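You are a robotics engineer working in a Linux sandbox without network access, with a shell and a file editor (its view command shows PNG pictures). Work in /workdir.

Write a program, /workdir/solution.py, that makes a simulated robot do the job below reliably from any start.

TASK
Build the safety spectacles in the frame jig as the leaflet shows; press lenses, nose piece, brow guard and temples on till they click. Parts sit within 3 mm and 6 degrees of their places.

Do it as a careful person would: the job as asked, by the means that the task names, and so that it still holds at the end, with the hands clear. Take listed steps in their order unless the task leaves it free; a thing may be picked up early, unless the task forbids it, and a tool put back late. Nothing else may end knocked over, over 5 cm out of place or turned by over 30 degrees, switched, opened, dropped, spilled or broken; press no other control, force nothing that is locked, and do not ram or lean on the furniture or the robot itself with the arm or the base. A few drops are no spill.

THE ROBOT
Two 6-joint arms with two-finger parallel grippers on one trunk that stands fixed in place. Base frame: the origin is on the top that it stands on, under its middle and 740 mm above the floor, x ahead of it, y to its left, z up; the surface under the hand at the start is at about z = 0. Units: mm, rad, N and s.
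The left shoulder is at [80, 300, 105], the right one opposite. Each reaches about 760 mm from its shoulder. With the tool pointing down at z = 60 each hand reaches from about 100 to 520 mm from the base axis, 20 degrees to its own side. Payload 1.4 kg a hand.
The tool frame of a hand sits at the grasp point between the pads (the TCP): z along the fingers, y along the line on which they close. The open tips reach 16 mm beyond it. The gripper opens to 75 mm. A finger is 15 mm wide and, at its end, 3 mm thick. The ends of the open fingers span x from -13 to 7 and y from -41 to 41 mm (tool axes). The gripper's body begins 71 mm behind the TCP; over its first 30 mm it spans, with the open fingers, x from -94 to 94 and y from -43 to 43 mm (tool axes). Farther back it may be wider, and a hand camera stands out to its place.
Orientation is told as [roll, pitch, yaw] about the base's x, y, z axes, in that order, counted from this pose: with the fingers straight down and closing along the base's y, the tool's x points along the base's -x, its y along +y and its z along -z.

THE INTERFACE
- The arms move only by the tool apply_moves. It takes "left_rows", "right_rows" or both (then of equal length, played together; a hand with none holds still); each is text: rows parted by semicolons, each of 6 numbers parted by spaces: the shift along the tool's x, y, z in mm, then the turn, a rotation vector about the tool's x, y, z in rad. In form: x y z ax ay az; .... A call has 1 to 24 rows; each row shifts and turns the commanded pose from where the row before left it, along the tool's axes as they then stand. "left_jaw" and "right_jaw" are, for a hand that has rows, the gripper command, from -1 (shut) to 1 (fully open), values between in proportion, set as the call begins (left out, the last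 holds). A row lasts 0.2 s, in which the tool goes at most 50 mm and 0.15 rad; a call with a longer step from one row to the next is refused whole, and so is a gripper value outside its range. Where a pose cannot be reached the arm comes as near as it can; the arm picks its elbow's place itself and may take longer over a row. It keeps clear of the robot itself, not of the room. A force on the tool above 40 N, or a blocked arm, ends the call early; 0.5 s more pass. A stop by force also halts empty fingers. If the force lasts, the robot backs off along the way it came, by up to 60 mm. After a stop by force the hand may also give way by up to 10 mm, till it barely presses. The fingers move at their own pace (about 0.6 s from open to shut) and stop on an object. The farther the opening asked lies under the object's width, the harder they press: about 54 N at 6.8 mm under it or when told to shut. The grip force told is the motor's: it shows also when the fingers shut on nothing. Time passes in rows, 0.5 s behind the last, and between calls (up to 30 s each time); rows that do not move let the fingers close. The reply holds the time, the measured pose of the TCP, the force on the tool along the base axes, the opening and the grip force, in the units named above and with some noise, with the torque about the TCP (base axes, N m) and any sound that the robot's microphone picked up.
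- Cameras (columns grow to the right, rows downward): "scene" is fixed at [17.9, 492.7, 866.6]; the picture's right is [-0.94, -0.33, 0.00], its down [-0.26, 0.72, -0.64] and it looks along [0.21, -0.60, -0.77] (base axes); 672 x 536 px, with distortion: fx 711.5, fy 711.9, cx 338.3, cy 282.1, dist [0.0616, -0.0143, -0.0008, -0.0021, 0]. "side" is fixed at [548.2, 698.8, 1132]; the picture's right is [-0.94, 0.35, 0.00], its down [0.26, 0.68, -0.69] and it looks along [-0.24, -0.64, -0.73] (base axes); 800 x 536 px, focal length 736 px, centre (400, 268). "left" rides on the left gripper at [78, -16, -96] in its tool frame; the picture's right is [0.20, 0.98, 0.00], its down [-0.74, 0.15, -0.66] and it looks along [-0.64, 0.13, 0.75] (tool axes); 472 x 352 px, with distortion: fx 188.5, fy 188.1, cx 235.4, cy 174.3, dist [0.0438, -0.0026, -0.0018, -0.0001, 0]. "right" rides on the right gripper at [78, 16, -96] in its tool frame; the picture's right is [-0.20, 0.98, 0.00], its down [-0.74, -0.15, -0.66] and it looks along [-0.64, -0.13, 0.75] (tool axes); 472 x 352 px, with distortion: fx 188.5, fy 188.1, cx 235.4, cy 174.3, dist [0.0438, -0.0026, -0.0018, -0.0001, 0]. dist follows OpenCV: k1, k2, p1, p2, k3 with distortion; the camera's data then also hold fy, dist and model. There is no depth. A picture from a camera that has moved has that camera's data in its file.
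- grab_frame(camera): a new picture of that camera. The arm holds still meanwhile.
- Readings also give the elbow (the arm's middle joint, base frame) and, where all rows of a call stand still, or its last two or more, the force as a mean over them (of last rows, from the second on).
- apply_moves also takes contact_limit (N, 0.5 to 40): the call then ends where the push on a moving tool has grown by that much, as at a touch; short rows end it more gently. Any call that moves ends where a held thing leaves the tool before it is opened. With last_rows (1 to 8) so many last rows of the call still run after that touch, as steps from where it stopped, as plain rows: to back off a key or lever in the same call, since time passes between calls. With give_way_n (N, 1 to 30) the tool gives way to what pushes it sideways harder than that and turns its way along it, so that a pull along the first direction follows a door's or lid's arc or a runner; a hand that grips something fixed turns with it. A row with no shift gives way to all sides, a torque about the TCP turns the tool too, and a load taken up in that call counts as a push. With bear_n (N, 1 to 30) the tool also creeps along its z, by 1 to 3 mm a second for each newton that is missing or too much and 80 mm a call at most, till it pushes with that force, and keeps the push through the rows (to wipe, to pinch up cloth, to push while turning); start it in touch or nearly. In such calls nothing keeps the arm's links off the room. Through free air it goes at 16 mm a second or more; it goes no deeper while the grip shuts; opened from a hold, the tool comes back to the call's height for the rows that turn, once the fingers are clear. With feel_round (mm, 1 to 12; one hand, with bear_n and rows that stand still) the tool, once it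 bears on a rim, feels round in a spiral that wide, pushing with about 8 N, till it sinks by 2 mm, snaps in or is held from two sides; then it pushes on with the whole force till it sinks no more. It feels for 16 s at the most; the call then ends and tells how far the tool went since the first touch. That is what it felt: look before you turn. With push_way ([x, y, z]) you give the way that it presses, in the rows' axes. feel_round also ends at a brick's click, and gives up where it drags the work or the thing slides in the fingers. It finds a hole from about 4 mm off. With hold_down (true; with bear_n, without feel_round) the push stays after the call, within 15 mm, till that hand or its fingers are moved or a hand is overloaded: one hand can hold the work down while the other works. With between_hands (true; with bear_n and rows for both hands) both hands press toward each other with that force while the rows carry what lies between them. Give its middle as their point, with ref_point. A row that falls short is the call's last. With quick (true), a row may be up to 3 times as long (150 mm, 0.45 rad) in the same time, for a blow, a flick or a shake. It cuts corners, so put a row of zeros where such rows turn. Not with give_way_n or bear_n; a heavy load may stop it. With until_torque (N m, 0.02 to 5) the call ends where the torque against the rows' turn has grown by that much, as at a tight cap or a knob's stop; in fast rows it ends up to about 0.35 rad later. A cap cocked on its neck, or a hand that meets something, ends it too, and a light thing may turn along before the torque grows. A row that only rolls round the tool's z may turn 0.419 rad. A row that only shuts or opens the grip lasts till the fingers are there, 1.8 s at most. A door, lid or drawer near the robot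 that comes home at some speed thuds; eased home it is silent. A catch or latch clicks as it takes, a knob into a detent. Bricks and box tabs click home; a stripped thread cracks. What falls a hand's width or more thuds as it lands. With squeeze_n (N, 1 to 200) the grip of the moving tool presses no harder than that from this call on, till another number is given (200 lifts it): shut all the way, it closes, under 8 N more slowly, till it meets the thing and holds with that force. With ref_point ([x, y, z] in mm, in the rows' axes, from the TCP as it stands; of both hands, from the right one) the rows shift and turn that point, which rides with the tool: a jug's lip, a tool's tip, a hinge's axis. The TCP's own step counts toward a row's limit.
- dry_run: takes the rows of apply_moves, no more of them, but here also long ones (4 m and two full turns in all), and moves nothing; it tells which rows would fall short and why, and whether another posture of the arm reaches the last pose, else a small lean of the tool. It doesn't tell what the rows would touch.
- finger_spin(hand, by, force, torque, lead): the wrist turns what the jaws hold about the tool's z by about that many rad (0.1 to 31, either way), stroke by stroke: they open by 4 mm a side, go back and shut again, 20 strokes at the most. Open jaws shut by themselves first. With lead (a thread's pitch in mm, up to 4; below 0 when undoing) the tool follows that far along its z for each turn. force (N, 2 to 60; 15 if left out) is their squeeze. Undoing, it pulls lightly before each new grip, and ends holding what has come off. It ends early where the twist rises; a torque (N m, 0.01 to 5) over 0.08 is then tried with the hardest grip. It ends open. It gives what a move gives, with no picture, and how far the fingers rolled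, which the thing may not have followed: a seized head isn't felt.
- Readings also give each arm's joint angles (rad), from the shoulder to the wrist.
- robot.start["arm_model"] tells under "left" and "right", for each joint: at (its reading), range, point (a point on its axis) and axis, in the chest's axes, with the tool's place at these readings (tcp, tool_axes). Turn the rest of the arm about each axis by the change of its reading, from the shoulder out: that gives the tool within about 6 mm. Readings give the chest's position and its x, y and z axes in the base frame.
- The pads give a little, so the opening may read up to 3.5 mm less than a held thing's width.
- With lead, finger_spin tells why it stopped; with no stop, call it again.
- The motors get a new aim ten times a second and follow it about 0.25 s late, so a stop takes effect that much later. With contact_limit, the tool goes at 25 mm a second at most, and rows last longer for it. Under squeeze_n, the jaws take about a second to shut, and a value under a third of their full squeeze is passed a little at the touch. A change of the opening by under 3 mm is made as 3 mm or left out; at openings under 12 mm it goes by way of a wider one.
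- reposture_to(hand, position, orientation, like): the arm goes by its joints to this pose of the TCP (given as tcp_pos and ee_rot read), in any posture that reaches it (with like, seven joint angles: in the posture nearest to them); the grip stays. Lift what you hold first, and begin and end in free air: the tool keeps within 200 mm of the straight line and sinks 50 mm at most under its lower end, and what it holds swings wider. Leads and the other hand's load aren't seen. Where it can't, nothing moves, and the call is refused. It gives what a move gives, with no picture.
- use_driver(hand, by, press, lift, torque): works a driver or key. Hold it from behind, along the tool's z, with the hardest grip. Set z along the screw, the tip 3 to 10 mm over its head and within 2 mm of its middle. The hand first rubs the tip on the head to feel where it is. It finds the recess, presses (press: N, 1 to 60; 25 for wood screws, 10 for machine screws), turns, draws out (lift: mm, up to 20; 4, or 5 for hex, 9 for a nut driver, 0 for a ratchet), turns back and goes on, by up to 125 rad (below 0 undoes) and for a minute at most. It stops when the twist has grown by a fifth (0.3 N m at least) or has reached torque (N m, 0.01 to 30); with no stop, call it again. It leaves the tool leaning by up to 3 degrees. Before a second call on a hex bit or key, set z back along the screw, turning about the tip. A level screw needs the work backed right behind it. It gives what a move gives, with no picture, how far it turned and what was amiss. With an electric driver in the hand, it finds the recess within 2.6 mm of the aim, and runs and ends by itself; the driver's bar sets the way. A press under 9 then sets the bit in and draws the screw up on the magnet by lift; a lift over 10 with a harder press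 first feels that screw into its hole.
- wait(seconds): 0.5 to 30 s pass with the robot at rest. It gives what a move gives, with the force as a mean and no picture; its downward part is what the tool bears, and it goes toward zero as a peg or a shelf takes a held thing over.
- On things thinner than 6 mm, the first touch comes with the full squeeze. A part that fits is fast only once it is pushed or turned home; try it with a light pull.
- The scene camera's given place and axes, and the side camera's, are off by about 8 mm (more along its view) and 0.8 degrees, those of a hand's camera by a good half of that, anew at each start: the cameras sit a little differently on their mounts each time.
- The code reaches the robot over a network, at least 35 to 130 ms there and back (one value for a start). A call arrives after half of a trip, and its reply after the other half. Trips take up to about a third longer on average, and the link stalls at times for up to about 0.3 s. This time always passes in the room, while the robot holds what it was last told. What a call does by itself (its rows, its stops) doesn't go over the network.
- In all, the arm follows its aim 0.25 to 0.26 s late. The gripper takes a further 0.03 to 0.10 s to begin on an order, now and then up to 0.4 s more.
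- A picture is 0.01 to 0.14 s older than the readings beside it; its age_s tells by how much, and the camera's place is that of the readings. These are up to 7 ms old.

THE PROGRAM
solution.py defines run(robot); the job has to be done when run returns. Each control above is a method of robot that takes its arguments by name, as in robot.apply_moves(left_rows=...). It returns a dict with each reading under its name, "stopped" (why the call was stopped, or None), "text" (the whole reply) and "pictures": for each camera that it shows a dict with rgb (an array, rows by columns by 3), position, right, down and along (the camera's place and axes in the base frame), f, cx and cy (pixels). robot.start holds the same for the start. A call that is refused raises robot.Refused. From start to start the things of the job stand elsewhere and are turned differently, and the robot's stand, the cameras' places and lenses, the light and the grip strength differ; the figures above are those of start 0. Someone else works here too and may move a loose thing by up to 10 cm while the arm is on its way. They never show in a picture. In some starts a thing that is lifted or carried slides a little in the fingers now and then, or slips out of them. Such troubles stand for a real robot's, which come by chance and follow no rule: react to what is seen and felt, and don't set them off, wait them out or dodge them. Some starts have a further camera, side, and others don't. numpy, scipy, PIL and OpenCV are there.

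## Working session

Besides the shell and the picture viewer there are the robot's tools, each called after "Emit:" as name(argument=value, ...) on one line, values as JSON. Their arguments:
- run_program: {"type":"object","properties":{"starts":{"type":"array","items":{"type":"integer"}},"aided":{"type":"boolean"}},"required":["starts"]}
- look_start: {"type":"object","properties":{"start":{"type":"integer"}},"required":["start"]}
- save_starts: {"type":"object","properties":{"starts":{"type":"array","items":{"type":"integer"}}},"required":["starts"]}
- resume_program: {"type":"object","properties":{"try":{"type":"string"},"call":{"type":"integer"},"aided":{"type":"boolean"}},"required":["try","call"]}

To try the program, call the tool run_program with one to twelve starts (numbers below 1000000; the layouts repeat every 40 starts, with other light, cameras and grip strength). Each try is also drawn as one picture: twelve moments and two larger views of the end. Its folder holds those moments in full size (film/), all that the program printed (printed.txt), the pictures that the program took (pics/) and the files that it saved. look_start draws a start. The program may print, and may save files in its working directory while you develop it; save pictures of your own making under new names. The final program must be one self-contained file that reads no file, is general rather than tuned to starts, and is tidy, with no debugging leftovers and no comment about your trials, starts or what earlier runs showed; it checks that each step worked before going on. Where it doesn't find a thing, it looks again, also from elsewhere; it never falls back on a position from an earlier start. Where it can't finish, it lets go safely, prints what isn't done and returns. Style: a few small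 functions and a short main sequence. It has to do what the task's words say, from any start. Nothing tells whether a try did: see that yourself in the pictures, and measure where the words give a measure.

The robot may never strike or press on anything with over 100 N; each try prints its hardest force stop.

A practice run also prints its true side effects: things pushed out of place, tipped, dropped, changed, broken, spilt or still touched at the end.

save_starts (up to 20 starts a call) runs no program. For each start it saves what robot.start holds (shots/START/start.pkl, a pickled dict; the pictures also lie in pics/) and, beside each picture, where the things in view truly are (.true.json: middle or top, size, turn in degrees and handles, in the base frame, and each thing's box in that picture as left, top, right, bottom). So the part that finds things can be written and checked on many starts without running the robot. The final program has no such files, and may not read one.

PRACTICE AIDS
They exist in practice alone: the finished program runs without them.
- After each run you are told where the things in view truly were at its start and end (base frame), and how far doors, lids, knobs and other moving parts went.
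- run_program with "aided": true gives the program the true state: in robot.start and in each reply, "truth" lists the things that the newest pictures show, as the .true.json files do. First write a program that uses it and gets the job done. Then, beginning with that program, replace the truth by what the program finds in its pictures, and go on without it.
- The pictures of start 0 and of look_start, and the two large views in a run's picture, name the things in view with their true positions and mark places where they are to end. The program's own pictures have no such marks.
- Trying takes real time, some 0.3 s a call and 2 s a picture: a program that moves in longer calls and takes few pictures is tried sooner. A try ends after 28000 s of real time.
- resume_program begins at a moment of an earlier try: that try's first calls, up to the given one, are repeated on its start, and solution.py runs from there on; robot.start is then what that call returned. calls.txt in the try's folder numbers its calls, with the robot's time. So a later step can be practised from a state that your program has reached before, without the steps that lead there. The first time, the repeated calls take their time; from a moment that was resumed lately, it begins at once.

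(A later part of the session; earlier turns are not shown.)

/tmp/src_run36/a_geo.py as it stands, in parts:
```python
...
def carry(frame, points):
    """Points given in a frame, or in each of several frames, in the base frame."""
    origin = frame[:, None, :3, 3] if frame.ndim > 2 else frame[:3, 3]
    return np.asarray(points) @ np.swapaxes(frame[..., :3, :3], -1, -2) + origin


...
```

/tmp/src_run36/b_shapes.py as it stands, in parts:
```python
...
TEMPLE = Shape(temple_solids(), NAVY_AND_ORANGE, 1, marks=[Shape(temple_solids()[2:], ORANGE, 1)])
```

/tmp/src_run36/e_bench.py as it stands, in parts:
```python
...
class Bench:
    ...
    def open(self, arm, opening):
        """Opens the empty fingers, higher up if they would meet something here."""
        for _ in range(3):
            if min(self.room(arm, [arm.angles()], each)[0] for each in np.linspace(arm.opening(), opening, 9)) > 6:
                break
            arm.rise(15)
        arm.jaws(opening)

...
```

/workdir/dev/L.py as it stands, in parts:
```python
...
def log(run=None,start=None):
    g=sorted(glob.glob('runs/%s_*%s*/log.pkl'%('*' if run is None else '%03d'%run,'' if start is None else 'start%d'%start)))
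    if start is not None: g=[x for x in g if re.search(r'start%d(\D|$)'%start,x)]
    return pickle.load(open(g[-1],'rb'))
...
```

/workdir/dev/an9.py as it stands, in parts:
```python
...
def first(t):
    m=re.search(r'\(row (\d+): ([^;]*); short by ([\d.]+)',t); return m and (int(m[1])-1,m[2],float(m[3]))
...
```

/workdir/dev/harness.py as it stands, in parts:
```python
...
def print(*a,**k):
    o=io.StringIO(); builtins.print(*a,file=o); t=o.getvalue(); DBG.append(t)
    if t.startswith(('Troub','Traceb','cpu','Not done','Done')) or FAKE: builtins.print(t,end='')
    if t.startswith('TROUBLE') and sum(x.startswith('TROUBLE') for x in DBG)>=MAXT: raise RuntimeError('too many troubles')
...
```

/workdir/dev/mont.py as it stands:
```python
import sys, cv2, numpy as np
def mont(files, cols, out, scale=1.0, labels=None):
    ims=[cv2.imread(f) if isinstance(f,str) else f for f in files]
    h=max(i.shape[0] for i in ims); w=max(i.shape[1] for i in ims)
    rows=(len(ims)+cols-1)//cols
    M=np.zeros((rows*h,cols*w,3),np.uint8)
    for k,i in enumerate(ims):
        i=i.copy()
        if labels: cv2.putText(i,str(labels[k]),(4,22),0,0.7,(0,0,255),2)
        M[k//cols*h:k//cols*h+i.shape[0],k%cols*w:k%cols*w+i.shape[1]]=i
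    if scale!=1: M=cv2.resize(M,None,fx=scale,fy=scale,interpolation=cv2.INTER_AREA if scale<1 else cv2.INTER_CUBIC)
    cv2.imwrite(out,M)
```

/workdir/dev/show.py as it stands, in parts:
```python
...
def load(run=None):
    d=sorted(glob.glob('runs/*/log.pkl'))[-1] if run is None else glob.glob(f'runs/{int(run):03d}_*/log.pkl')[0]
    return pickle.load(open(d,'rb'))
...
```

```bash
cd /workdir; python - <<'EOF'
import pickle,numpy as np
L=pickle.load(open('runs/036_start73/log.pkl','rb'))
last=None
for e in L:
    if 'rep' not in e: continue
    if e.get('n',0)>500 and e.get('n',0)<600 and e['kind']=='grab_frame':
        print(e['n'],[(t['name'],t['centre'],t['yaw'],t['tilt']) for t in e['rep'].get('truth') or [] if t['name'] in('peg board','click temple')])
EOF
python dev/sn.py 036 73 zoom=2 560 565 568 ; cat src/f_look.py
```

```text
501 [('click temple', [312.0, -302.0, 68.0], 61.0, 5), ('click temple', [371.0, -329.0, 68.0], 61.0, 0), ('peg board', [285.0, -282.0, 10.0], -119.0, 0)]
503 [('click temple', [312.0, -302.0, 68.0], 61.0, 5), ('click temple', [371.0, -329.0, 68.0], 61.0, 0), ('peg board', [285.0, -282.0, 10.0], -119.0, 0)]
510 [('click temple', [312.0, -302.0, 68.0], 61.0, 5), ('click temple', [371.0, -329.0, 68.0], 61.0, 0), ('peg board', [285.0, -282.0, 10.0], -119.0, 0)]
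514 [('click temple', [312.0, -302.0, 68.0], 61.0, 5), ('click temple', [371.0, -329.0, 68.0], 61.0, 0), ('peg board', [285.0, -282.0, 10.0], -119.0, 0)]
517 [('click temple', [312.0, -302.0, 68.0], 61.0, 5), ('click temple', [371.0, -329.0, 68.0], 61.0, 0), ('peg board', [285.0, -282.0, 10.0], -119.0, 0)]
519 [('click temple', [312.0, -302.0, 68.0], 61.0, 5), ('click temple', [371.0, -329.0, 68.0], 61.0, 0), ('peg board', [285.0, -282.0, 10.0], -119.0, 0)]
522 [('click temple', [312.0, -302.0, 68.0], 61.0, 5), ('click temple', [371.0, -329.0, 68.0], 61.0, 0), ('peg board', [285.0, -282.0, 10.0], -119.0, 0)]
526 [('click temple', [312.0, -302.0, 68.0], 61.0, 5), ('click temple', [371.0, -329.0, 68.0], 61.0, 0), ('peg board', [285.0, -282.0, 10.0], -119.0, 0)]
529 [('click temple', [312.0, -302.0, 68.0], 61.0, 5), ('click temple', [371.0, -329.0, 68.0], 61.0, 0), ('peg board', [285.0, -282.0, 10.0], -119.0, 0)]
536 [('click temple', [312.0, -303.0, 68.0], 62.0, 5), ('click temple', [371.0, -330.0, 68.0], 62.0, 0)]
539 [('click temple', [312.0, -303.0, 68.0], 62.0, 5), ('click temple', [371.0, -330.0, 68.0], 62.0, 0)]
541 [('click temple', [312.0, -303.0, 68.0], 62.0, 5), ('click temple', [371.0, -330.0, 68.0], 62.0, 0)]
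547 [('click temple', [312.0, -303.0, 68.0], 62.0, 5), ('click temple', [371.0, -330.0, 68.0], 62.0, 0)]
552 [('click temple', [312.0, -303.0, 68.0], 62.0, 5), ('click temple', [371.0, -330.0, 68.0], 62.0, 0)]
555 [('click temple', [312.0, -303.0, 68.0], 62.0, 5), ('click temple', [371.0, -330.0, 68.0], 62.0, 0)]
557 [('click temple', [312.0, -303.0, 68.0], 62.0, 5), ('click temple', [371.0, -330.0, 68.0], 62.0, 0)]
560 [('click temple', [312.0, -303.0, 68.0], 62.0, 5), ('click temple', [371.0, -330.0, 68.0], 62.0, 0), ('peg board', [284.0, -283.0, 10.0], -118.0, 0)]
565 [('click temple', [312.0, -303.0, 68.0], 62.0, 5), ('click temple', [371.0, -330.0, 68.0], 62.0, 0), ('peg board', [284.0, -283.0, 10.0], -118.0, 0)]
568 [('click temple', [312.0, -303.0, 68.0], 62.0, 5), ('click temple', [371.0, -330.0, 68.0], 62.0, 0), ('peg board', [284.0, -283.0, 10.0], -118.0, 0)]
576 [('click temple', [357.0, -145.0, 135.0], 89.0, 3), ('click temple', [368.0, -306.0, 68.0], 85.0, 5), ('peg board', [269.0, -302.0, 10.0], -95.0, 0)]
579 [('click temple', [359.0, -152.0, 126.0], 89.0, 2), ('click temple', [368.0, -306.0, 68.0], 85.0, 5), ('peg board', [269.0, -302.0, 10.0], -95.0, 0)]
582 [('click temple', [359.0, -154.0, 125.0], 89.0, 2), ('click temple', [368.0, -306.0, 68.0], 85.0, 5), ('peg board', [269.0, -302.0, 10.0], -95.0, 0)]
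588 [('click temple', [359.0, -153.0, 119.0], 90.0, 3), ('click temple', [368.0, -306.0, 68.0], 85.0, 5), ('peg board', [269.0, -302.0, 10.0], -95.0, 0)]
591 [('click temple', [359.0, -152.0, 126.0], 90.0, 2), ('click temple', [368.0, -306.0, 68.0], 85.0, 5), ('peg board', [269.0, -302.0, 10.0], -95.0, 0)]
593 [('click temple', [360.0, -154.0, 126.0], 90.0, 2), ('click temple', [368.0, -306.0, 68.0], 85.0, 5), ('peg board', [269.0, -302.0, 10.0], -95.0, 0)]
598 [('click temple', [360.0, -154.0, 119.0], 90.0, 3), ('click temple', [368.0, -306.0, 68.0], 85.0, 5), ('peg board', [269.0, -302.0, 10.0], -95.0, 0)]


# ---------------------------------------------------------------- looking

def hidden(bench, view, *without):
    """What the robot and the fitted parts cover in a view, but for some parts or an arm's fingers."""
    things = [(part.shape.solids, part.place) for part in bench.parts if part.fitted and part not in without]
    things += [(BASES + MAST * int(view.camera[2, 3] > 600), np.eye(4))]
    balls = []
    for arm in (bench.right, bench.left):
        things.append((finger_solids(arm.opening()) * (arm not in without) + palm_solids(arm.opening()), arm.tool()))
        things += [(arm.load.shape.solids, arm.tool() @ arm.held)] if arm.load and arm.load not in without else []
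        (centres,), radii = arm.body(arm.angles(), 0)
        balls += zip(carry(inv(view.camera), centres[:21]), radii)
    mask = view.mask(things)
    for centre, radius in balls:
        if centre[2] > 3 * radius:
            size = FINE * view.focal[0] * radius / centre[2]
            cv2.circle(mask, view.spots(centre[None])[0].astype(int), int(size), 1, -1)
    return mask


def viewpoints(bench, arm, point, distance, toward=(0, 0, -1), spread=0.35):
    """Clear joint angles from which the hand's camera sees a point over the fingers, in about the direction toward."""
    ray = np.array([-0.3, -0.06 * np.sign(arm.eye[1, 3]), 0.95])
    back = inv(pose(Rotation.align_vectors([ray], [(0, 0, 1)])[0].as_matrix(), arm.eye[:3, 3] + distance * ray))
    along = pose(Rotation.align_vectors([toward], [(0, 0.01, 1)])[0].as_matrix(), point)
    leans = sorted(bench.dice.normal(0, spread, (300, 2)), key=norm)
    angles, room = arm.solve([along @ twist(turn(z=bench.dice.uniform(0, 360)), np.r_[0, 0, 0, lean, 0]) @ back
                              for lean in leans])
    angles = angles[room > 0.08][:80]
    return angles[bench.room(arm, angles, arm.opening()) > 15] if len(angles) else angles


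def look_at(bench, arm, point, distance, toward=(0, 0, -1), spread=0.35, unlike=()):
    """A view of a point from about so far, if possible from elsewhere than the views in unlike."""
    for wider in (1, 1.15, 1.3, 1.6):
        options = viewpoints(bench, arm, point, distance * wider, toward, spread * wider ** 2)
        if len(options):
            costs = norm(options - arm.angles(), axis=1) + np.arange(len(options)) / 8
            for view in unlike:
                costs -= np.minimum(norm((arm.chain(options)[0] @ arm.eye - view.camera)[:, :3, 3], axis=1), 100) / 6
            with suppress(NoWay):
                bench.travel(arm, options[np.argmin(costs)])
                return arm.look()
    raise NoWay("no clear place to look from")


def find_eye(arm):
    """Learns where the camera truly sits from its picture of the open fingers."""
    view, opening = arm.look(), arm.opening()
    view.camera = arm.eye
    palm = view.mask([(palm_solids(opening), np.eye(4))])
    fit = fit_near(Shape(finger_solids(opening), GREY), view, palm, np.eye(4), doubt(6, 0.3), 5)
    print("eye", arm.side, fmt(fit.place), round(fit.quality, 2), fit.values[-1])  #D
    arm.eye = inv(fit.place) @ arm.eye if fit.quality > 0.7 else arm.eye
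    return fit.quality > 0.7


def anchored(bench, view, mm):
    """The view, with its camera, which may be so many mm off, set right by the frame if that shows well."""
    bench.note_frame(flat(bench.frame))
    fit = fit_near(FRAME, view, hidden(bench, view), bench.frame, doubt(mm, 0.8), mm)
    print("  anchor", bench.robot.n, fmt(fit.place, bench.frame), round(fit.quality, 2), fit.counts)  #D
    if fit.quality > 0.55 and fit.counts[0] > 120:
        view.camera = bench.frame @ inv(fit.place) @ view.camera
    return view


def fixed_views(bench):
    for camera in sorted(set(bench.robot.start["pictures"]) - {"left", "right"}):
        picture = bench.robot.grab_frame(camera=camera)["pictures"][camera]
        view = View(picture, camera_pose(picture))
        yield view if bench.frame is None else anchored(bench, view, 15)


def overviews(bench, near=None):
    """Views of the bench: of a point from the right hand, from the fixed cameras, then of one place after another."""
    views = []
    for _ in range(0 if near is None else 3):
        with suppress(NoWay):
            views.append(look_at(bench, bench.right, near, 210, unlike=views))
            yield views[-1]
    if bench.frame is not None:
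        bench.park(bench.right)
    yield from fixed_views(bench)
    for reach, bearing in product((260, 400, 170), (25, -15, 55, 5, -45, 40)):
        point = np.r_[bench.right.pivots[0, :2], 0] + carry(turn(z=bearing), (reach, 0, 0))
        with suppress(NoWay):
            yield look_at(bench, bench.right, point, 250)


def spot_frame(bench, view):
    fits = spot(view, hidden(bench, view), FRAME, UPRIGHT, lambda point: 100 < point[0] < 480 and abs(point[1]) < 500)
    return fits[0].place if fits and fits[0].quality > 0.6 and fits[0].misfit < 0.12 else None


def find_frame(bench):
    for view in overviews(bench):
        place = spot_frame(bench, view)
        if place is not None:
            bench.frame = flat(place)
            return
    raise Trouble("the frame is not to be seen")


def calibrate(bench, arm, count, distance):
    """Learns the errors of an arm's joint readings from views of the frame; the right arm also fixes its place."""
    seen, used, first = arm.seen, [arm.angles()] + [readings for readings, _ in arm.seen], flat(bench.frame)
    scales = np.r_[[0.04] * 6, 2, 2, 2, [20, 20, 0.05] if arm is bench.right else [0.1, 0.1, 0.001]]

    def adopt(values):
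        arm.bias, bench.frame = values[:6], twist(first, np.r_[values[9:11], 0, 0, 0, values[11]])
        arm.move_base(shift(*(arm.home - arm.tool(arm.zero + arm.bias) - arm.base)[:3, 3] + values[6:9]))

    def misses(shares):
        adopt(shares * scales)
        cameras = arm.chain([readings + arm.bias for readings, _ in seen])[0] @ arm.eye
        steps = gap(cameras @ np.array([local for _, local in seen]) @ shift(z=25), bench.frame @ shift(z=25))
        return np.r_[(steps * [1, 1, 1, 150, 100, 150]).ravel(), shares]

    for attempt in range(count + 8):
        options = viewpoints(bench, arm, carry(bench.frame, (0, 0, 25)), distance + 10 * attempt % 70, spread=0.45)
        if len(options):
            novelty = norm((options[:, None] - used) * [3, 2, 2, 2, 2, 1], axis=2).min(1)
            used.append(options[np.argmax(novelty) if seen else 0])
            bench.travel(arm, used[-1])
            view = arm.look()
            guess = bench.frame if len(seen) > 1 else spot_frame(bench, view)
            fit = fit_near(FRAME, view, hidden(bench, view), bench.frame if guess is None else guess, doubt(15, 5), 6)
            print("cal", fmt(fit.place, bench.frame), round(fit.quality, 2), fit.counts, fit.values[-1].round(2))  #D
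            if fit.quality > 0.7 and fit.counts[0] > 150:
                seen.append((arm.angles() - arm.bias, inv(view.camera) @ fit.place))
                result = least_squares(misses, np.zeros(12), loss="soft_l1").x
                adopt(result * scales)
        if len(seen) >= count:
            print("bias", arm.side, arm.bias * 1e3, arm.base[:3, 3], fmt(bench.frame), np.std(misses(result)[:-12].reshape(-1, 6), 0))  #D
            return
    raise Trouble("the frame is not to be seen from the hand")


def known_things(bench, part, view):
    """What in a view is known not to be a part that is looked for."""
    others = [other for other in bench.parts if other.place is not None and other is not part]
    things = [(other.shape.solids, shift(*step) @ other.place)
              for other in others for step in around(4)[:7 if other.shape is TEMPLE else 1]]
    alike = part.shape is TEMPLE or part.shape.paint is BLACK and not part.handled
    return hidden(bench, view, part) | view.mask(things + [(FRAME.solids, bench.frame)] * alike)


def lately_at(part, point):
    return part.last_at is not None and norm((point - part.last_at)[:2]) < 130


def on_bench(bench, part, point):
    """Whether a point is where a part may be."""
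    x, y, _ = carry(inv(bench.frame), point)
    taken = abs(x) < 95 and abs(y) < 45 or point[0] < 140  # by the jig or the robot
    inside = (-280 if part.stands() else -340) < x < 335 and -330 < y < 210
    return (inside or lately_at(part, point)) and not (taken and part.stands())


def spot_part(bench, part, view, kind):
    """Fits of a kind of part to what in a view may be the part."""
    return spot(view, known_things(bench, part, view), kind.shape, kind.ways_to_lie(), partial(on_bench, bench, part))


def sighting(bench, part, view, shunned):
    """Roughly where a view shows a part, away from shunned points, or None. Where it fell, a poor likeness will do."""
    for fit in spot_part(bench, part, view, part):
        middle = carry(fit.place, part.shape.middle)
        if ((fit.quality > 0.45 and fit.misfit < 0.13 or part.handled and lately_at(part, middle) and fit.quality > 0.3)
                and all(norm((middle - point)[:2]) > 25 for point in shunned)):
            print("found", bench.robot.n, part.name, middle, round(fit.quality, 2), round(fit.misfit, 3))  #D
            return fit.place
    return None


def search(bench, parts, shunned=()):
    """Finds roughly where parts are. It looks first where one was last seen, or beside its twin."""
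    def standing_twins(part):
        return [twin.middle() for twin in bench.twins(part) if twin.place is not None and twin.stands()]

    missing = [part for part in parts if part.place is None]
    hints = [hint for part in missing for hint in [part.last_at] + standing_twins(part) if hint is not None]
    for view in overviews(bench, hints[0] if hints else None) if missing else ():
        for part in missing:
            bench.note(part, sighting(bench, part, view, [*shunned, *standing_twins(part)]))
        missing = [part for part in missing if part.place is None]
        if not missing:
            return
    for part in missing:
        part.misses += 1
        part.handled |= part.misses > 2  # it may have fallen off its board
    if missing:
        raise Trouble("not to be seen: " + ", ".join(part.name for part in missing))


def refit(bench, view, part, place, doubts, mm=2.5):
    fit = fit_near(part.shape, view, hidden(bench, view, part), place, doubts, mm)
    print("  refit", bench.robot.n, part.name, fit.values[:6] * DEG, round(fit.quality, 2), fit.counts, fit.values[-1].round(2))  #D
    snap(bench, [view], part, fit.place)  #D
    return fit


def same_patch(patch, view, cover, shape):
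    """The patch in another view that shows the same thing, in a list that is empty if there is none."""
    eye = patch.view.camera[:3, 3]
    line = eye + np.outer(np.linspace(0, 70, 30) - eye[2], patch.ray / patch.ray[2]) - view.camera[:3, 3]

    def miss(other):
        return norm(np.cross(line, other.ray), axis=1).min() / shape.size + abs(np.log(other.span / patch.span)) / 10

    others = sorted(patches(view, cover, shape, lambda point: True), key=miss)
    return [other for other in others[:1] if miss(other) < 0.3]


def look_over(bench, part, place, spread=0.35, unlike=()):
    """A close view of a part at a place, from above. A thin part is seen from its side too, a long one across."""
    middle = carry(place, part.shape.middle)
    side = place[:3, 0] * np.sign(place[1, 0] + place[0, 0] / 3) * (not part.crown and abs(place[2, 0]) < 0.5)
    if part.shape is TEMPLE and unlike and abs(place[2, 2]) < 0.7:
        side = np.cross(place[:3, 2], UP)
        side *= np.sign(side @ (middle - unlike[-1].camera[:3, 3]))
    view = look_at(bench, bench.right, middle, max(150, 1.45 * part.shape.size), -UP - 0.7 * side, spread, unlike)
    return anchored(bench, view, 4) if part.handled and norm(middle - bench.frame[:3, 3]) < 140 else view


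def fit_loose(bench, part, fits):
    """The fit of a part to the patch of the first of some fits and to a view from elsewhere. It may lean on things."""
    shape, first = part.shape, fits[0].patch
    view = look_over(bench, part, fits[0].place, 0.45, [first.view])
    cover = known_things(bench, part, view)

    def fitted(guess, doubts, only=None):
        middle, back = shift(*carry(guess, shape.middle)), shift(*-carry(guess, shape.middle)) @ guess
        sights = sights_of(shape, first.view, first.hidden, lambda values: twist(middle, values) @ back)
        sights += sights_of(shape, view, cover, lambda values: twist(twist(middle, values), values[6:]) @ back)
        sights = [sight for sight in sights if only in (None, sight.shape.paint)]
        return Fit(sights, np.r_[doubts, doubt(1, 0.5)], (6, 4, 3, 2, 2))

    pair = [first] + same_patch(first, view, cover, shape)
    guesses = [lay(shape, rest, pair, bench.dice)[0][1] for rest in part.ways_to_lie()]
    leaning = [fitted(guess, doubt(8, 20)) for guess in guesses + [fit.place for fit in fits[:2]] + [part.place]]
    leaning = sorted(leaning, key=lambda fit: -fit.score * (carry(fit.place, shape.points)[:, 2].min() > -4))
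    lying = [fitted(part.settled(fit.place), doubt([8, 8, 2], [1, 1, 15])) for fit in leaning[:2] + fits[:1]]
    fit = max(lying + leaning[:1], key=lambda fit: fit.score * (1.15 if fit in lying else 1))
    if [sight.shape.paint for sight in fit.sights] == [BLACK, WHITE] * 2:  # a lens: its side blurs its outline
        label = fitted(fit.place, doubt(8, 0.3), WHITE)
        print("   label", label.values[:3], label.qualities)  #D
        fit.place = label.place if label.qualities.min() > 0.7 else fit.place
    print("  loose", bench.robot.n, part.name, len(pair), carry(fit.place, part.shape.middle), fit.place[2, :3], fit.qualities, [round(f.score) for f in lying], [round(f.score) for f in leaning])  #D
    snap(bench, [first.view, view], part, fit.place)  #D
    return fit


def close_look(bench, part, kind, view):
    """The fit of a kind of part to a view of where the part should be, or None."""
    def way(fit):
        return norm(carry(fit.place, kind.shape.middle) - part.middle())

    if part.lost and part.shape is TEMPLE:  # on its tongue it is seen nearly end on, and dark on the dark frame
        seat = bench.frame @ part.seat
        fit = refit(bench, view, part, seat, doubt([1.5, 1.5, 2], 3))
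        if fit.qualities.min() > 0.6 and apart(fit.place, seat)[0] < 5:
            return fit
    reach = 130 if not part.stands() else 90 if part.shape is TEMPLE else 60
    fits = [fit for fit in spot_part(bench, part, view, kind) if way(fit) < reach]
    print("locate", bench.robot.n, kind.name, " ".join(f"{f.quality:.2f}/{f.misfit:.3f}/{f.counts[0]}" for f in fits))  #D
    if part.stands():
        fits.sort(key=lambda fit: fit.misfit - (fit.quality + fit.share) / 8 + way(fit) / 400)
        fit = max((refit(bench, view, kind, kind.settled(guess), doubt([5, 5, 1.5], [1, 1, 5]))
                   for guess in [fit.place for fit in fits[:1]] + [part.place]), key=lambda fit: fit.score)
    elif fits:
        fit = fit_loose(bench, kind, fits)
    else:
        return None
    return fit if fit.share > 0.55 or part.stands() and fit.quality > 0.62 else None


def socket_down(bench, part):
    """The nose piece's pose with its two like faces told apart: the lower one has the dark socket."""
    normal = part.place[:3, 2] * np.sign(part.place[:3, 2] @ (bench.right.pivots[0] + 900 * UP - part.middle()))
    views = []
    for _ in range(4):
        views.append(look_at(bench, bench.right, part.middle(), 140, -UP - normal, 0.25, views))
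        place = refit(bench, views[-1], part, part.place, doubt(2, 2)).place
        camera = carry(inv(place), views[-1].camera[:3, 3]) - 6 * UP
        if abs(camera[2]) > 0.4 * norm(camera):
            face = carry(place, list(product((-4.2, 0, 4.2), (-1.5, 0, 1.5), [12 * (camera[2] > 0)])))
            rim, middle, other_rim = views[-1].colours(views[-1].project(face).reshape(3, 3, 2))[..., 1].mean(1)
            print("  socket", bench.robot.n, camera / norm(camera), rim, middle, other_rim)  #D
            flipped = (middle < 0.75 * min(rim, other_rim)) == (camera[2] > 0)
            return part.place @ shift(z=12) @ turn(y=180) if flipped else part.place
    return part.place


def locate(bench, part):
    """Finds from close by just how a part lies; where it is not, searches again."""
    shunned, views, seat = [], [], bench.frame @ part.seat
    part.lost = part.last_at is not None and norm((part.last_at - seat[:3, 3])[:2]) < 45
    if part.lost and part.place is None:
        part.place = seat
    for _ in range(12):
        if part.place is None:
            search(bench, [part], shunned)
        try:
            views.append(look_over(bench, part, part.place, unlike=views))
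        except NoWay:
            shunned, views, part.place = shunned + [part.middle()], [], None
            continue
        kinds = [part] + [twin for twin in bench.twins(part)
                          if twin.shape is not part.shape and not (twin.handled or part.handled)]
        fits = {kind: close_look(bench, part, kind, views[-1]) for kind in kinds}
        kind = max(kinds, key=lambda kind: fits[kind].score if fits[kind] else 0)
        if kind is not part:
            part.place, views = kind.place, []
        if fits[kind]:
            bench.note(kind, fits[kind].place)
            kind.last_at = kind.middle() * [1, 1, 0]
            if kind is part:
                return
        elif len(views) > 3 and part.stands() and part.last_at is not None:  # it has left its board
            part.handled, views = True, []
        elif len(views) > 1 + 2 * part.stands():
            shunned, views, part.place = shunned + [part.middle()], [], None
    raise Trouble(f"the {part.name} is not to be seen from close by")


FIRM, IN_HAND, SLID = doubt(0.6, 0.5), doubt([2, 0.7, 2], [0.7, 2, 0.7]), doubt([6, 0.7, 6], [0.7, 15, 0.7])


def slid(held, step):
    """The pose in the tool of a part that has slid about the fingertips."""
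    return twist(TIPS, step) @ inv(TIPS) @ held


def sight_frame(bench, view):
    """Notes how the frame, with the parts that are fast on it, lies as the right hand has it before it."""
    guess, fast = flat(bench.frame), [part for part in bench.parts if part.fitted and part.crown]
    sights = [Sight(FRAME, view, hidden(bench, view) | view.mask([(JIG_STOPS, guess)]), partial(twist, guess))]

    def where(k, values):
        return twist(guess, values) @ shift(*values[6 + 2 * k:8 + 2 * k]) @ fast[k].seat

    for k, part in enumerate(fast):
        cover = hidden(bench, view, *bench.parts[:max(bench.parts.index(part) + 1, 2)])
        sights.append(Sight(part.shape.faces[0][-1], view, cover, partial(where, k)))
    doubts = np.r_[doubt([3, 3, 1.5], [0.5, 0.5, 1]), [0.5] * 2 * len(fast)]
    fit = Fit(sights, doubts, (7, 5, 3, 2, 2))
    fit = fit if fit.share > 0.75 else max(fit, best_fit(sights, doubts, around(3)[1:]), key=lambda fit: fit.score)
    print("  frame", bench.robot.n, fmt(fit.place), round(fit.share, 2), fit.qualities, fit.counts, fit.values[6:6 + 2 * len(fast)])  #D
    if max(fit.share, fit.quality - 0.2) < 0.45:
        snap(bench, [view], None, bench.frame, "lost")  #D
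        raise Trouble("the frame is not in its place")
    bench.note_frame(fit.place)


def seen_home(bench, part):
    """Whether a look from one place or another, over the frame's middle, shows a part in its seat."""
    views, outward = [], bench.frame[:3, 0] * np.sign(part.seat[0, 3])
    for _ in range(4):
        views.append(look_at(bench, bench.right, part.middle(), 160, 0.8 * outward - UP, unlike=views))
        sight_frame(bench, views[-1])
        fit = refit(bench, views[-1], part, part.place, doubt([1, 1, 2], 1.5))
        if (fit.qualities > (0.5, 0.6)).any() and fit.counts.sum() > 40 and apart(fit.place, part.place)[0] < 4:
            return True
    return False


def sight_load(bench, view, touching=False):
    """Notes how the part sits in the right hand. Its touch on the peg or rim tells the depth that a picture doesn't."""
    part, held, tool = bench.right.load, bench.right.held, bench.right.tool()
    sights = sights_of(part.shape, view, hidden(bench, view, part), lambda values: tool @ slid(held, values))

    def felt(values):
        feet = carry(inv(bench.frame @ part.seat) @ sights[0].where(values), part.feet)
        return (feet[:, 2].min() - part.entry) / 0.3 * touching

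    fit = Fit(sights, FIRM * ([4, 1, 4, 1, 1, 1] if touching else 1), (2, 2, 2), felt=felt)
    for doubts, tilts, gain in ((IN_HAND, [0], 1.2), (SLID, (-0.25, 0, 0.25), 1.8)):
        if fit.qualities[0 if part.shape is TEMPLE else -1] < 0.7:
            starts = [(x, 0, z, 0, tilt, 0) for x, z, tilt in product((-4, 0, 4), (-2, 2), tilts)]
            moved = best_fit(sights, doubts, starts, felt=felt)
            print("   moved?", moved.values[:6] * DEG, moved.qualities, moved.counts, round(moved.score / (fit.score + 1), 2))  #D
            better = moved.score > gain * fit.score and moved.share > np.clip(fit.share + 0.15, 0.4, 0.55)
            labelled = moved.qualities[-1] > np.clip(fit.qualities[-1] + 0.3, 0.55, 0.75)
            if better and (labelled or part.shape.paint is not BLACK):  # a lens is told by its label
                fit = moved
    bench.right.held = slid(held, fit.values)
    print("  load", bench.robot.n, "touch" * bool(touching), fit.values[:6] * DEG, fit.qualities, fit.counts, fit.values[6:], "off", fmt(fit.place, bench.frame @ part.seat))  #D
    snap(bench, [view], part, fit.place, "touch" * bool(touching))  #D


def feel_eye(bench):
    """Learns how far the right fingertips are from their camera by touching the frame's brow with them."""
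    arm, brow = bench.right, shift(47, 20, FRAME_TOP) @ turn(z=90) @ DOWN
    arm.jaws(0)
    bench.travel(arm, arm.hover(bench.frame @ brow @ inv(TIPS), TIPS, 20))
    arm.nudge(arm.hover(bench.frame @ brow @ inv(TIPS), TIPS, 12))
    sight_frame(bench, arm.look())
    arm.line_up(TIPS, bench.frame @ brow, 1)
    found = arm.feel(TIPS, FRAME_TOP + 3, FRAME_TOP - 9)
    sight_frame(bench, arm.look())
    local = inv(bench.frame) @ arm.tool()
    arm.rise(40)
    bench.open(arm, 75)
    if not found:
        raise Trouble("the frame is not to be felt")
    ray = (TIPS - arm.eye)[:3, 3]
    arm.eye = shift(*ray * ((local @ lowest_tip(local))[2, 3] - FRAME_TOP) / (local[2, :3] @ ray)) @ arm.eye
    print("felt eye", fmt(local @ TIPS)[:3], local[2, :3])  #D


def sight_hands(bench, part, giver, mm, degrees):
    """Learns from both hands' cameras how a part sits in the giver's hand and how the hands stand to each other."""
    right, left, held = bench.right, bench.left, giver.held
    views, tools = {arm: arm.look() for arm in (right, left)}, {arm: arm.tool() for arm in (right, left)}
    tips = tools[left] @ TIPS

    def error(values):
        return twist(tips, values[6:]) @ inv(tips)

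    def seen(owner, looker, local):
        """Where the camera of one hand, taken to be where it is read, sees what rides with either hand."""
        def where(values):
            moves = {right: np.eye(4), left: error(values)}
            return inv(moves[looker]) @ moves[owner] @ tools[owner] @ local(values)
        return where

    sights = [sight for arm, view in views.items() for sight in
              sights_of(part.shape, view, hidden(bench, view, part), seen(giver, arm, partial(slid, held)))]
    sights += [Sight(Shape(finger_solids(arm.opening()), GREY, 2.5), views[other], hidden(bench, views[other], arm),
                     seen(arm, other, lambda values: np.eye(4))) for arm, other in ((right, left), (left, right))]
    doubts = np.r_[doubt([2, 0.1, 2], [0.2, 2, 0.2]), doubt(mm, degrees)]
    fit = best_fit(sights, doubts, [np.r_[np.zeros(6), step] for step in around(mm)])
    print("  hands", bench.robot.n, "slid", fit.values[:6] * DEG, "left", fit.values[6:12] * DEG, fit.qualities, fit.counts)  #D
    if fit.qualities[:-2].max() < 0.5 or mm > 3 and fit.qualities[-2:].max() < 0.5:
        raise Trouble(f"the {part.name} is not as expected in the hand")
    giver.held = slid(held, fit.values)
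    left.move_base(error(fit.values))
    views[left].camera = error(fit.values) @ views[left].camera  #D
    snap(bench, views.values(), part, giver.tool() @ giver.held, "hands")  #D
```

```bash
cd /workdir; cat dev/L.py; cat > dev/t9.py <<'EOF'
"""board moves, and yaw of temples/shields/lenses as estimated on their boards against truth"""
from L import *
for f in sorted(glob.glob('runs/03[3-9]_start*/log.pkl')+glob.glob('runs/04*_start*/log.pkl')):
    L=pickle.load(open(f,'rb')); first={}; last={}; out=[]; truth=[]
    for e in L:
        if 'rep' in e:
            if e['rep'].get('truth'): truth=e['rep']['truth']
            for t in e['rep'].get('truth') or []:
                if 'board' in t['name'] and 'blank' not in t['name']: first.setdefault(t['name'],t); last[t['name']]=t
        if e['kind']=='note' and e['tag']=='snap' and e['part'] and 'temple' in e['part'] and e['label']=='':
            m=carry(e['place'],TEMPLE.middle); C=[t for t in truth if t['name']=='click temple' and norm(np.array(t['centre'])-m)<25 and t['centre'][2]<72 and t['centre'][2]>60]
            if C:
                yaw=np.degrees(np.arctan2(e['place'][1,0],e['place'][0,0])); d=(yaw-C[0]['yaw']+90)%180-90
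                out.append((e['n'],e['part'][0],round(d)))
    o={}
    for n,p,d in out: o[(n,p)]=d
    print(f[5:-8],{k:(round(norm(np.array(last[k]['centre'])-first[k]['centre'])),round(last[k]['yaw']-first[k]['yaw'])) for k in first},' '.join(f'{n}{p}:{d}' for (n,p),d in o.items()))
EOF
cd dev; cd ..; python dev/t9.py
```

```text
import sys,glob,pickle,re,os,json; sys.path.insert(0,'dev')
exec(''.join(open(f).read() for f in sorted(glob.glob('src/*.py'))))
from mont import mont
np.set_printoptions(precision=2,suppress=True,linewidth=170)
def log(run=None,start=None):
    g=sorted(glob.glob('runs/%s_*%s*/log.pkl'%('*' if run is None else '%03d'%run,'' if start is None else 'start%d'%start)))
    if start is not None: g=[x for x in g if re.search(r'start%d(\D|$)'%start,x)]
    return pickle.load(open(g[-1],'rb'))
class Still:
    def __init__(s,st): s.start=st
def notes(L,tag): return [e for e in L if e['kind']=='note' and e['tag']==tag]
def fmt(T,ref=np.eye(4)): return gap(inv(ref)@T,np.eye(4))*[1,1,1,57.3,57.3,57.3]
def fitsize(im,w,h): s=min(w/im.shape[1],h/im.shape[0]); return cv2.resize(im,None,fx=s,fy=s,interpolation=cv2.INTER_AREA if s<1 else cv2.INTER_CUBIC)
def sview(e,k=0): p=e['views'][k]; v=View(p,p['camera']); v.tool=e['hands'][0][1]; return v
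def scover(e,v,extra=[]): return v.mask([(finger_solids(w)+palm_solids(w),T) for w,T in e['hands']]+extra)
def fshow(fit,k=0,z=4,W=380):
    s=fit.sights[k]; v=s.view; pts,nor,ed,cl=fit.matches[k]; pl=s.where(fit.values); c=v.project(carry(pl,[s.shape.middle]))[0]
    if len(pts): c=(v.project(carry(pl,pts)).min(0)+v.project(carry(pl,pts)).max(0))/2
    M=np.array([[z,0,W/2-z*c[0]],[0,z,W/2-z*c[1]]]); im=cv2.warpAffine(v.rgb.clip(0,255).astype(np.uint8)[...,::-1],M,(W,W),flags=cv2.INTER_CUBIC); im=(255*(im/255.)**.7).astype(np.uint8)
    for u,m,c_ in zip(v.project(carry(pl,pts)),fit.misses()[k],cl):
        x,y=np.round(M@[*u,1]).astype(int); cv2.rectangle(im,(x,y),(x+1,y+1),(0,255,0) if abs(m)<.8 and c_>.08 else (0,0,255) if c_>.08 else (255,0,255),-1)
    return im
FORCE=False; DEG=np.array([1,1,1,57.3,57.3,57.3]); snap=lambda *a:None
033_start47 {'peg board': (1, 0), 'lens board': (0, 0)} 68r:4 71l:3 714r:6 719r:2 722r:0 751l:0 755l:0 758l:1
033_start52 {'peg board': (0, 0), 'lens board': (0, 0)} 114r:2 117l:3 648r:4 653r:1 656r:0 687l:1 691l:1 694l:0
033_start54 {'peg board': (1, 0), 'lens board': (0, 0)} 62r:-2 65l:5 663r:0 668r:-1 671r:0 726l:1 730l:0 733l:0
033_start55 {'peg board': (0, 0), 'lens board': (0, 0)} 68r:12 71l:1 498r:1 502r:0 505r:0 536l:0 541l:1 544l:0
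033_start56 {'peg board': (0, 0), 'lens board': (0, 0)} 57r:5 60l:-2 585r:5 590r:0 593r:0 623l:3 628l:0 631l:1
033_start59 {'peg board': (0, 0), 'lens board': (0, 0)} 57r:0 60l:-3 464r:6 469r:1 472r:0 503l:-3 507l:0 510l:0
033_start60 {'peg board': (0, 0), 'lens board': (0, 0)} 57r:2 60l:0 944r:3 949r:-1 952r:0 1301l:0
033_start63 {'peg board': (0, 0), 'lens board': (0, 0)} 69r:0 72l:3 536r:3 541r:1 544r:1 572l:-2 576l:-1 579l:-1
033_start64 {'peg board': (0, 0), 'lens board': (0, 0)} 74r:6 77l:7 201r:7 204l:4
033_start65 {'peg board': (0, 0), 'lens board': (0, 0)} 67r:2 70l:-1 623r:2 627r:-1 630r:-1 663l:0 667l:-1 670l:-1
034_start27 {'peg board': (0, 0), 'lens board': (0, 0)} 60r:-1 63l:4 73r:3 76l:6 82r:5 85l:3 93r:4 96l:2 105r:6 108l:6
034_start28 {'peg board': (2, 1), 'lens board': (0, 0)} 65r:3 68l:0 527r:6 532r:1 535r:1 580l:0 584l:0 587l:0
034_start29 {'peg board': (0, 0), 'lens board': (0, 0)} 68r:-1 71l:2 481r:0 486r:-1 489r:-1 526l:-1 530l:-1 533l:-1
034_start31 {'peg board': (0, 1), 'lens board': (0, 0)} 99r:0 102l:2 576r:1 581r:1 584r:1 625l:0 629l:0 632l:0
034_start37 {'peg board': (0, 0), 'lens board': (0, 0)} 98r:19 101l:-11 104l:-2 183r:10 187l:0 620r:0 624r:-2 627r:-1 669l:2 673l:0 676l:0
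034_start38 {'peg board': (1, 0), 'lens board': (0, 0)} 58r:1 61l:4 539r:2 543r:0 546r:1 573l:1 577l:1 580l:1
034_start54 {'peg board': (1, 0), 'lens board': (0, 0)} 62r:1 65l:-1 596r:1 600r:-1 603r:-1 630l:0 635l:-1 638l:-1
034_start60 {'peg board': (0, 0), 'lens board': (0, 0)} 65r:0 68l:3 638r:2 642r:1 646r:1 653r:2 657r:2 663l:1 668l:1 671l:1
034_start64 {'peg board': (0, 0), 'lens board': (0, 0)} 73r:5 76l:-3 528r:1 532r:0 535r:-1 570l:-1 574l:0 577l:0
034_start73 {'peg board': (1, 0), 'lens board': (0, 0)} 66r:1 69l:0 604r:1 608r:2 612r:0 618r:1 622r:1 630l:11 635l:1 638l:1
035_start27 {'peg board': (0, 0), 'lens board': (0, 0)} 69r:0 72l:4 554r:3 559r:0 562r:0 594l:0 598l:-1 601l:0
035_start31 {'peg board': (0, 0), 'lens board': (0, 0)} 82r:-1 85l:0
035_start41 {'peg board': (0, 0), 'lens board': (0, 0)} 79r:0 82l:-1 500r:6 505r:3 508r:1 541l:0 545l:1 548l:0
035_start42 {'peg board': (1, 0), 'lens board': (0, 0)} 65r:-3 68l:4 599r:3 603r:0 606r:-1 639l:4 643l:-1 646l:-1
035_start43 {'peg board': (1, 0), 'lens board': (0, 0)} 71r:-21 74l:-5 490r:-11 494r:1 497r:0 530l:0 534l:0 537l:1
035_start44 {'peg board': (0, 0), 'lens board': (0, 0)} 57r:4 60l:5 466r:4 470r:0 473r:-1 507l:7 512l:0 515l:-1
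035_start45 {'peg board': (0, 0), 'lens board': (0, 0)} 58r:2 61l:2 512r:0 516r:1 519r:2 549l:2 553l:1 556l:1
035_start60 {'peg board': (0, 0), 'lens board': (0, 0)} 71r:3 75l:1 627r:1 631r:0 634r:0 677l:0 682l:0 685l:0
035_start64 {'peg board': (0, 0), 'lens board': (0, 0)} 71r:4 74l:4 527r:3 533r:1 537r:0 540r:-1 569l:1 573l:0 576l:0
035_start73 {'peg board': (0, 0), 'lens board': (0, 0)} 67r:-3 70l:-6 627r:58 632r:0 635r:0 667l:2 672l:1 675l:0
036_start31 {'peg board': (0, 1), 'lens board': (0, 0)} 99r:1 102l:1 530r:2 535r:2 538r:2 581l:1 586l:0 589l:0
036_start46 {'peg board': (0, 0), 'lens board': (0, 0)} 68r:2 71l:4 541r:9 546r:1 549r:-1 580l:-4 584l:-2 587l:-1
036_start48 {'peg board': (0, 0), 'lens board': (0, 0)} 64r:2 67l:2 490r:8 494r:2 497r:1 529l:0 533l:0 536l:0
036_start49 {'peg board': (1, 0), 'lens board': (0, 0)} 91r:1 94l:0 954r:1 958r:0 961r:0 991l:-9 995l:-1 998l:0
036_start51 {'peg board': (1, 1), 'lens board': (0, 0)} 112r:1 115l:-2 559r:-1 563r:-1 566r:0 597l:-1 601l:-1 604l:-1
036_start53 {'peg board': (1, 0), 'lens board': (0, 0)} 81r:2 84l:1 593r:3 597r:0 600r:0 629l:-3 633l:0 636l:0
036_start57 {'peg board': (1, 0), 'lens board': (0, 0)} 66r:4 69l:4 541r:3 545r:1 548r:1 584l:2 588l:0 591l:0
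036_start60 {'peg board': (0, 0), 'lens board': (0, 0)} 67r:4 70l:1 519r:3 524r:0 527r:0 573l:-2 577l:-1 580l:0
036_start64 {'peg board': (0, 0), 'lens board': (0, 0)} 74r:6 77l:6 534r:5 538r:-1 541r:0 576l:-1 580l:-1 583l:0
036_start73 {'peg board': (26, 24), 'lens board': (0, 0)} 71r:0 74l:2 560r:28 565r:28 568r:33 669l:-1 673l:-1 676l:0
```

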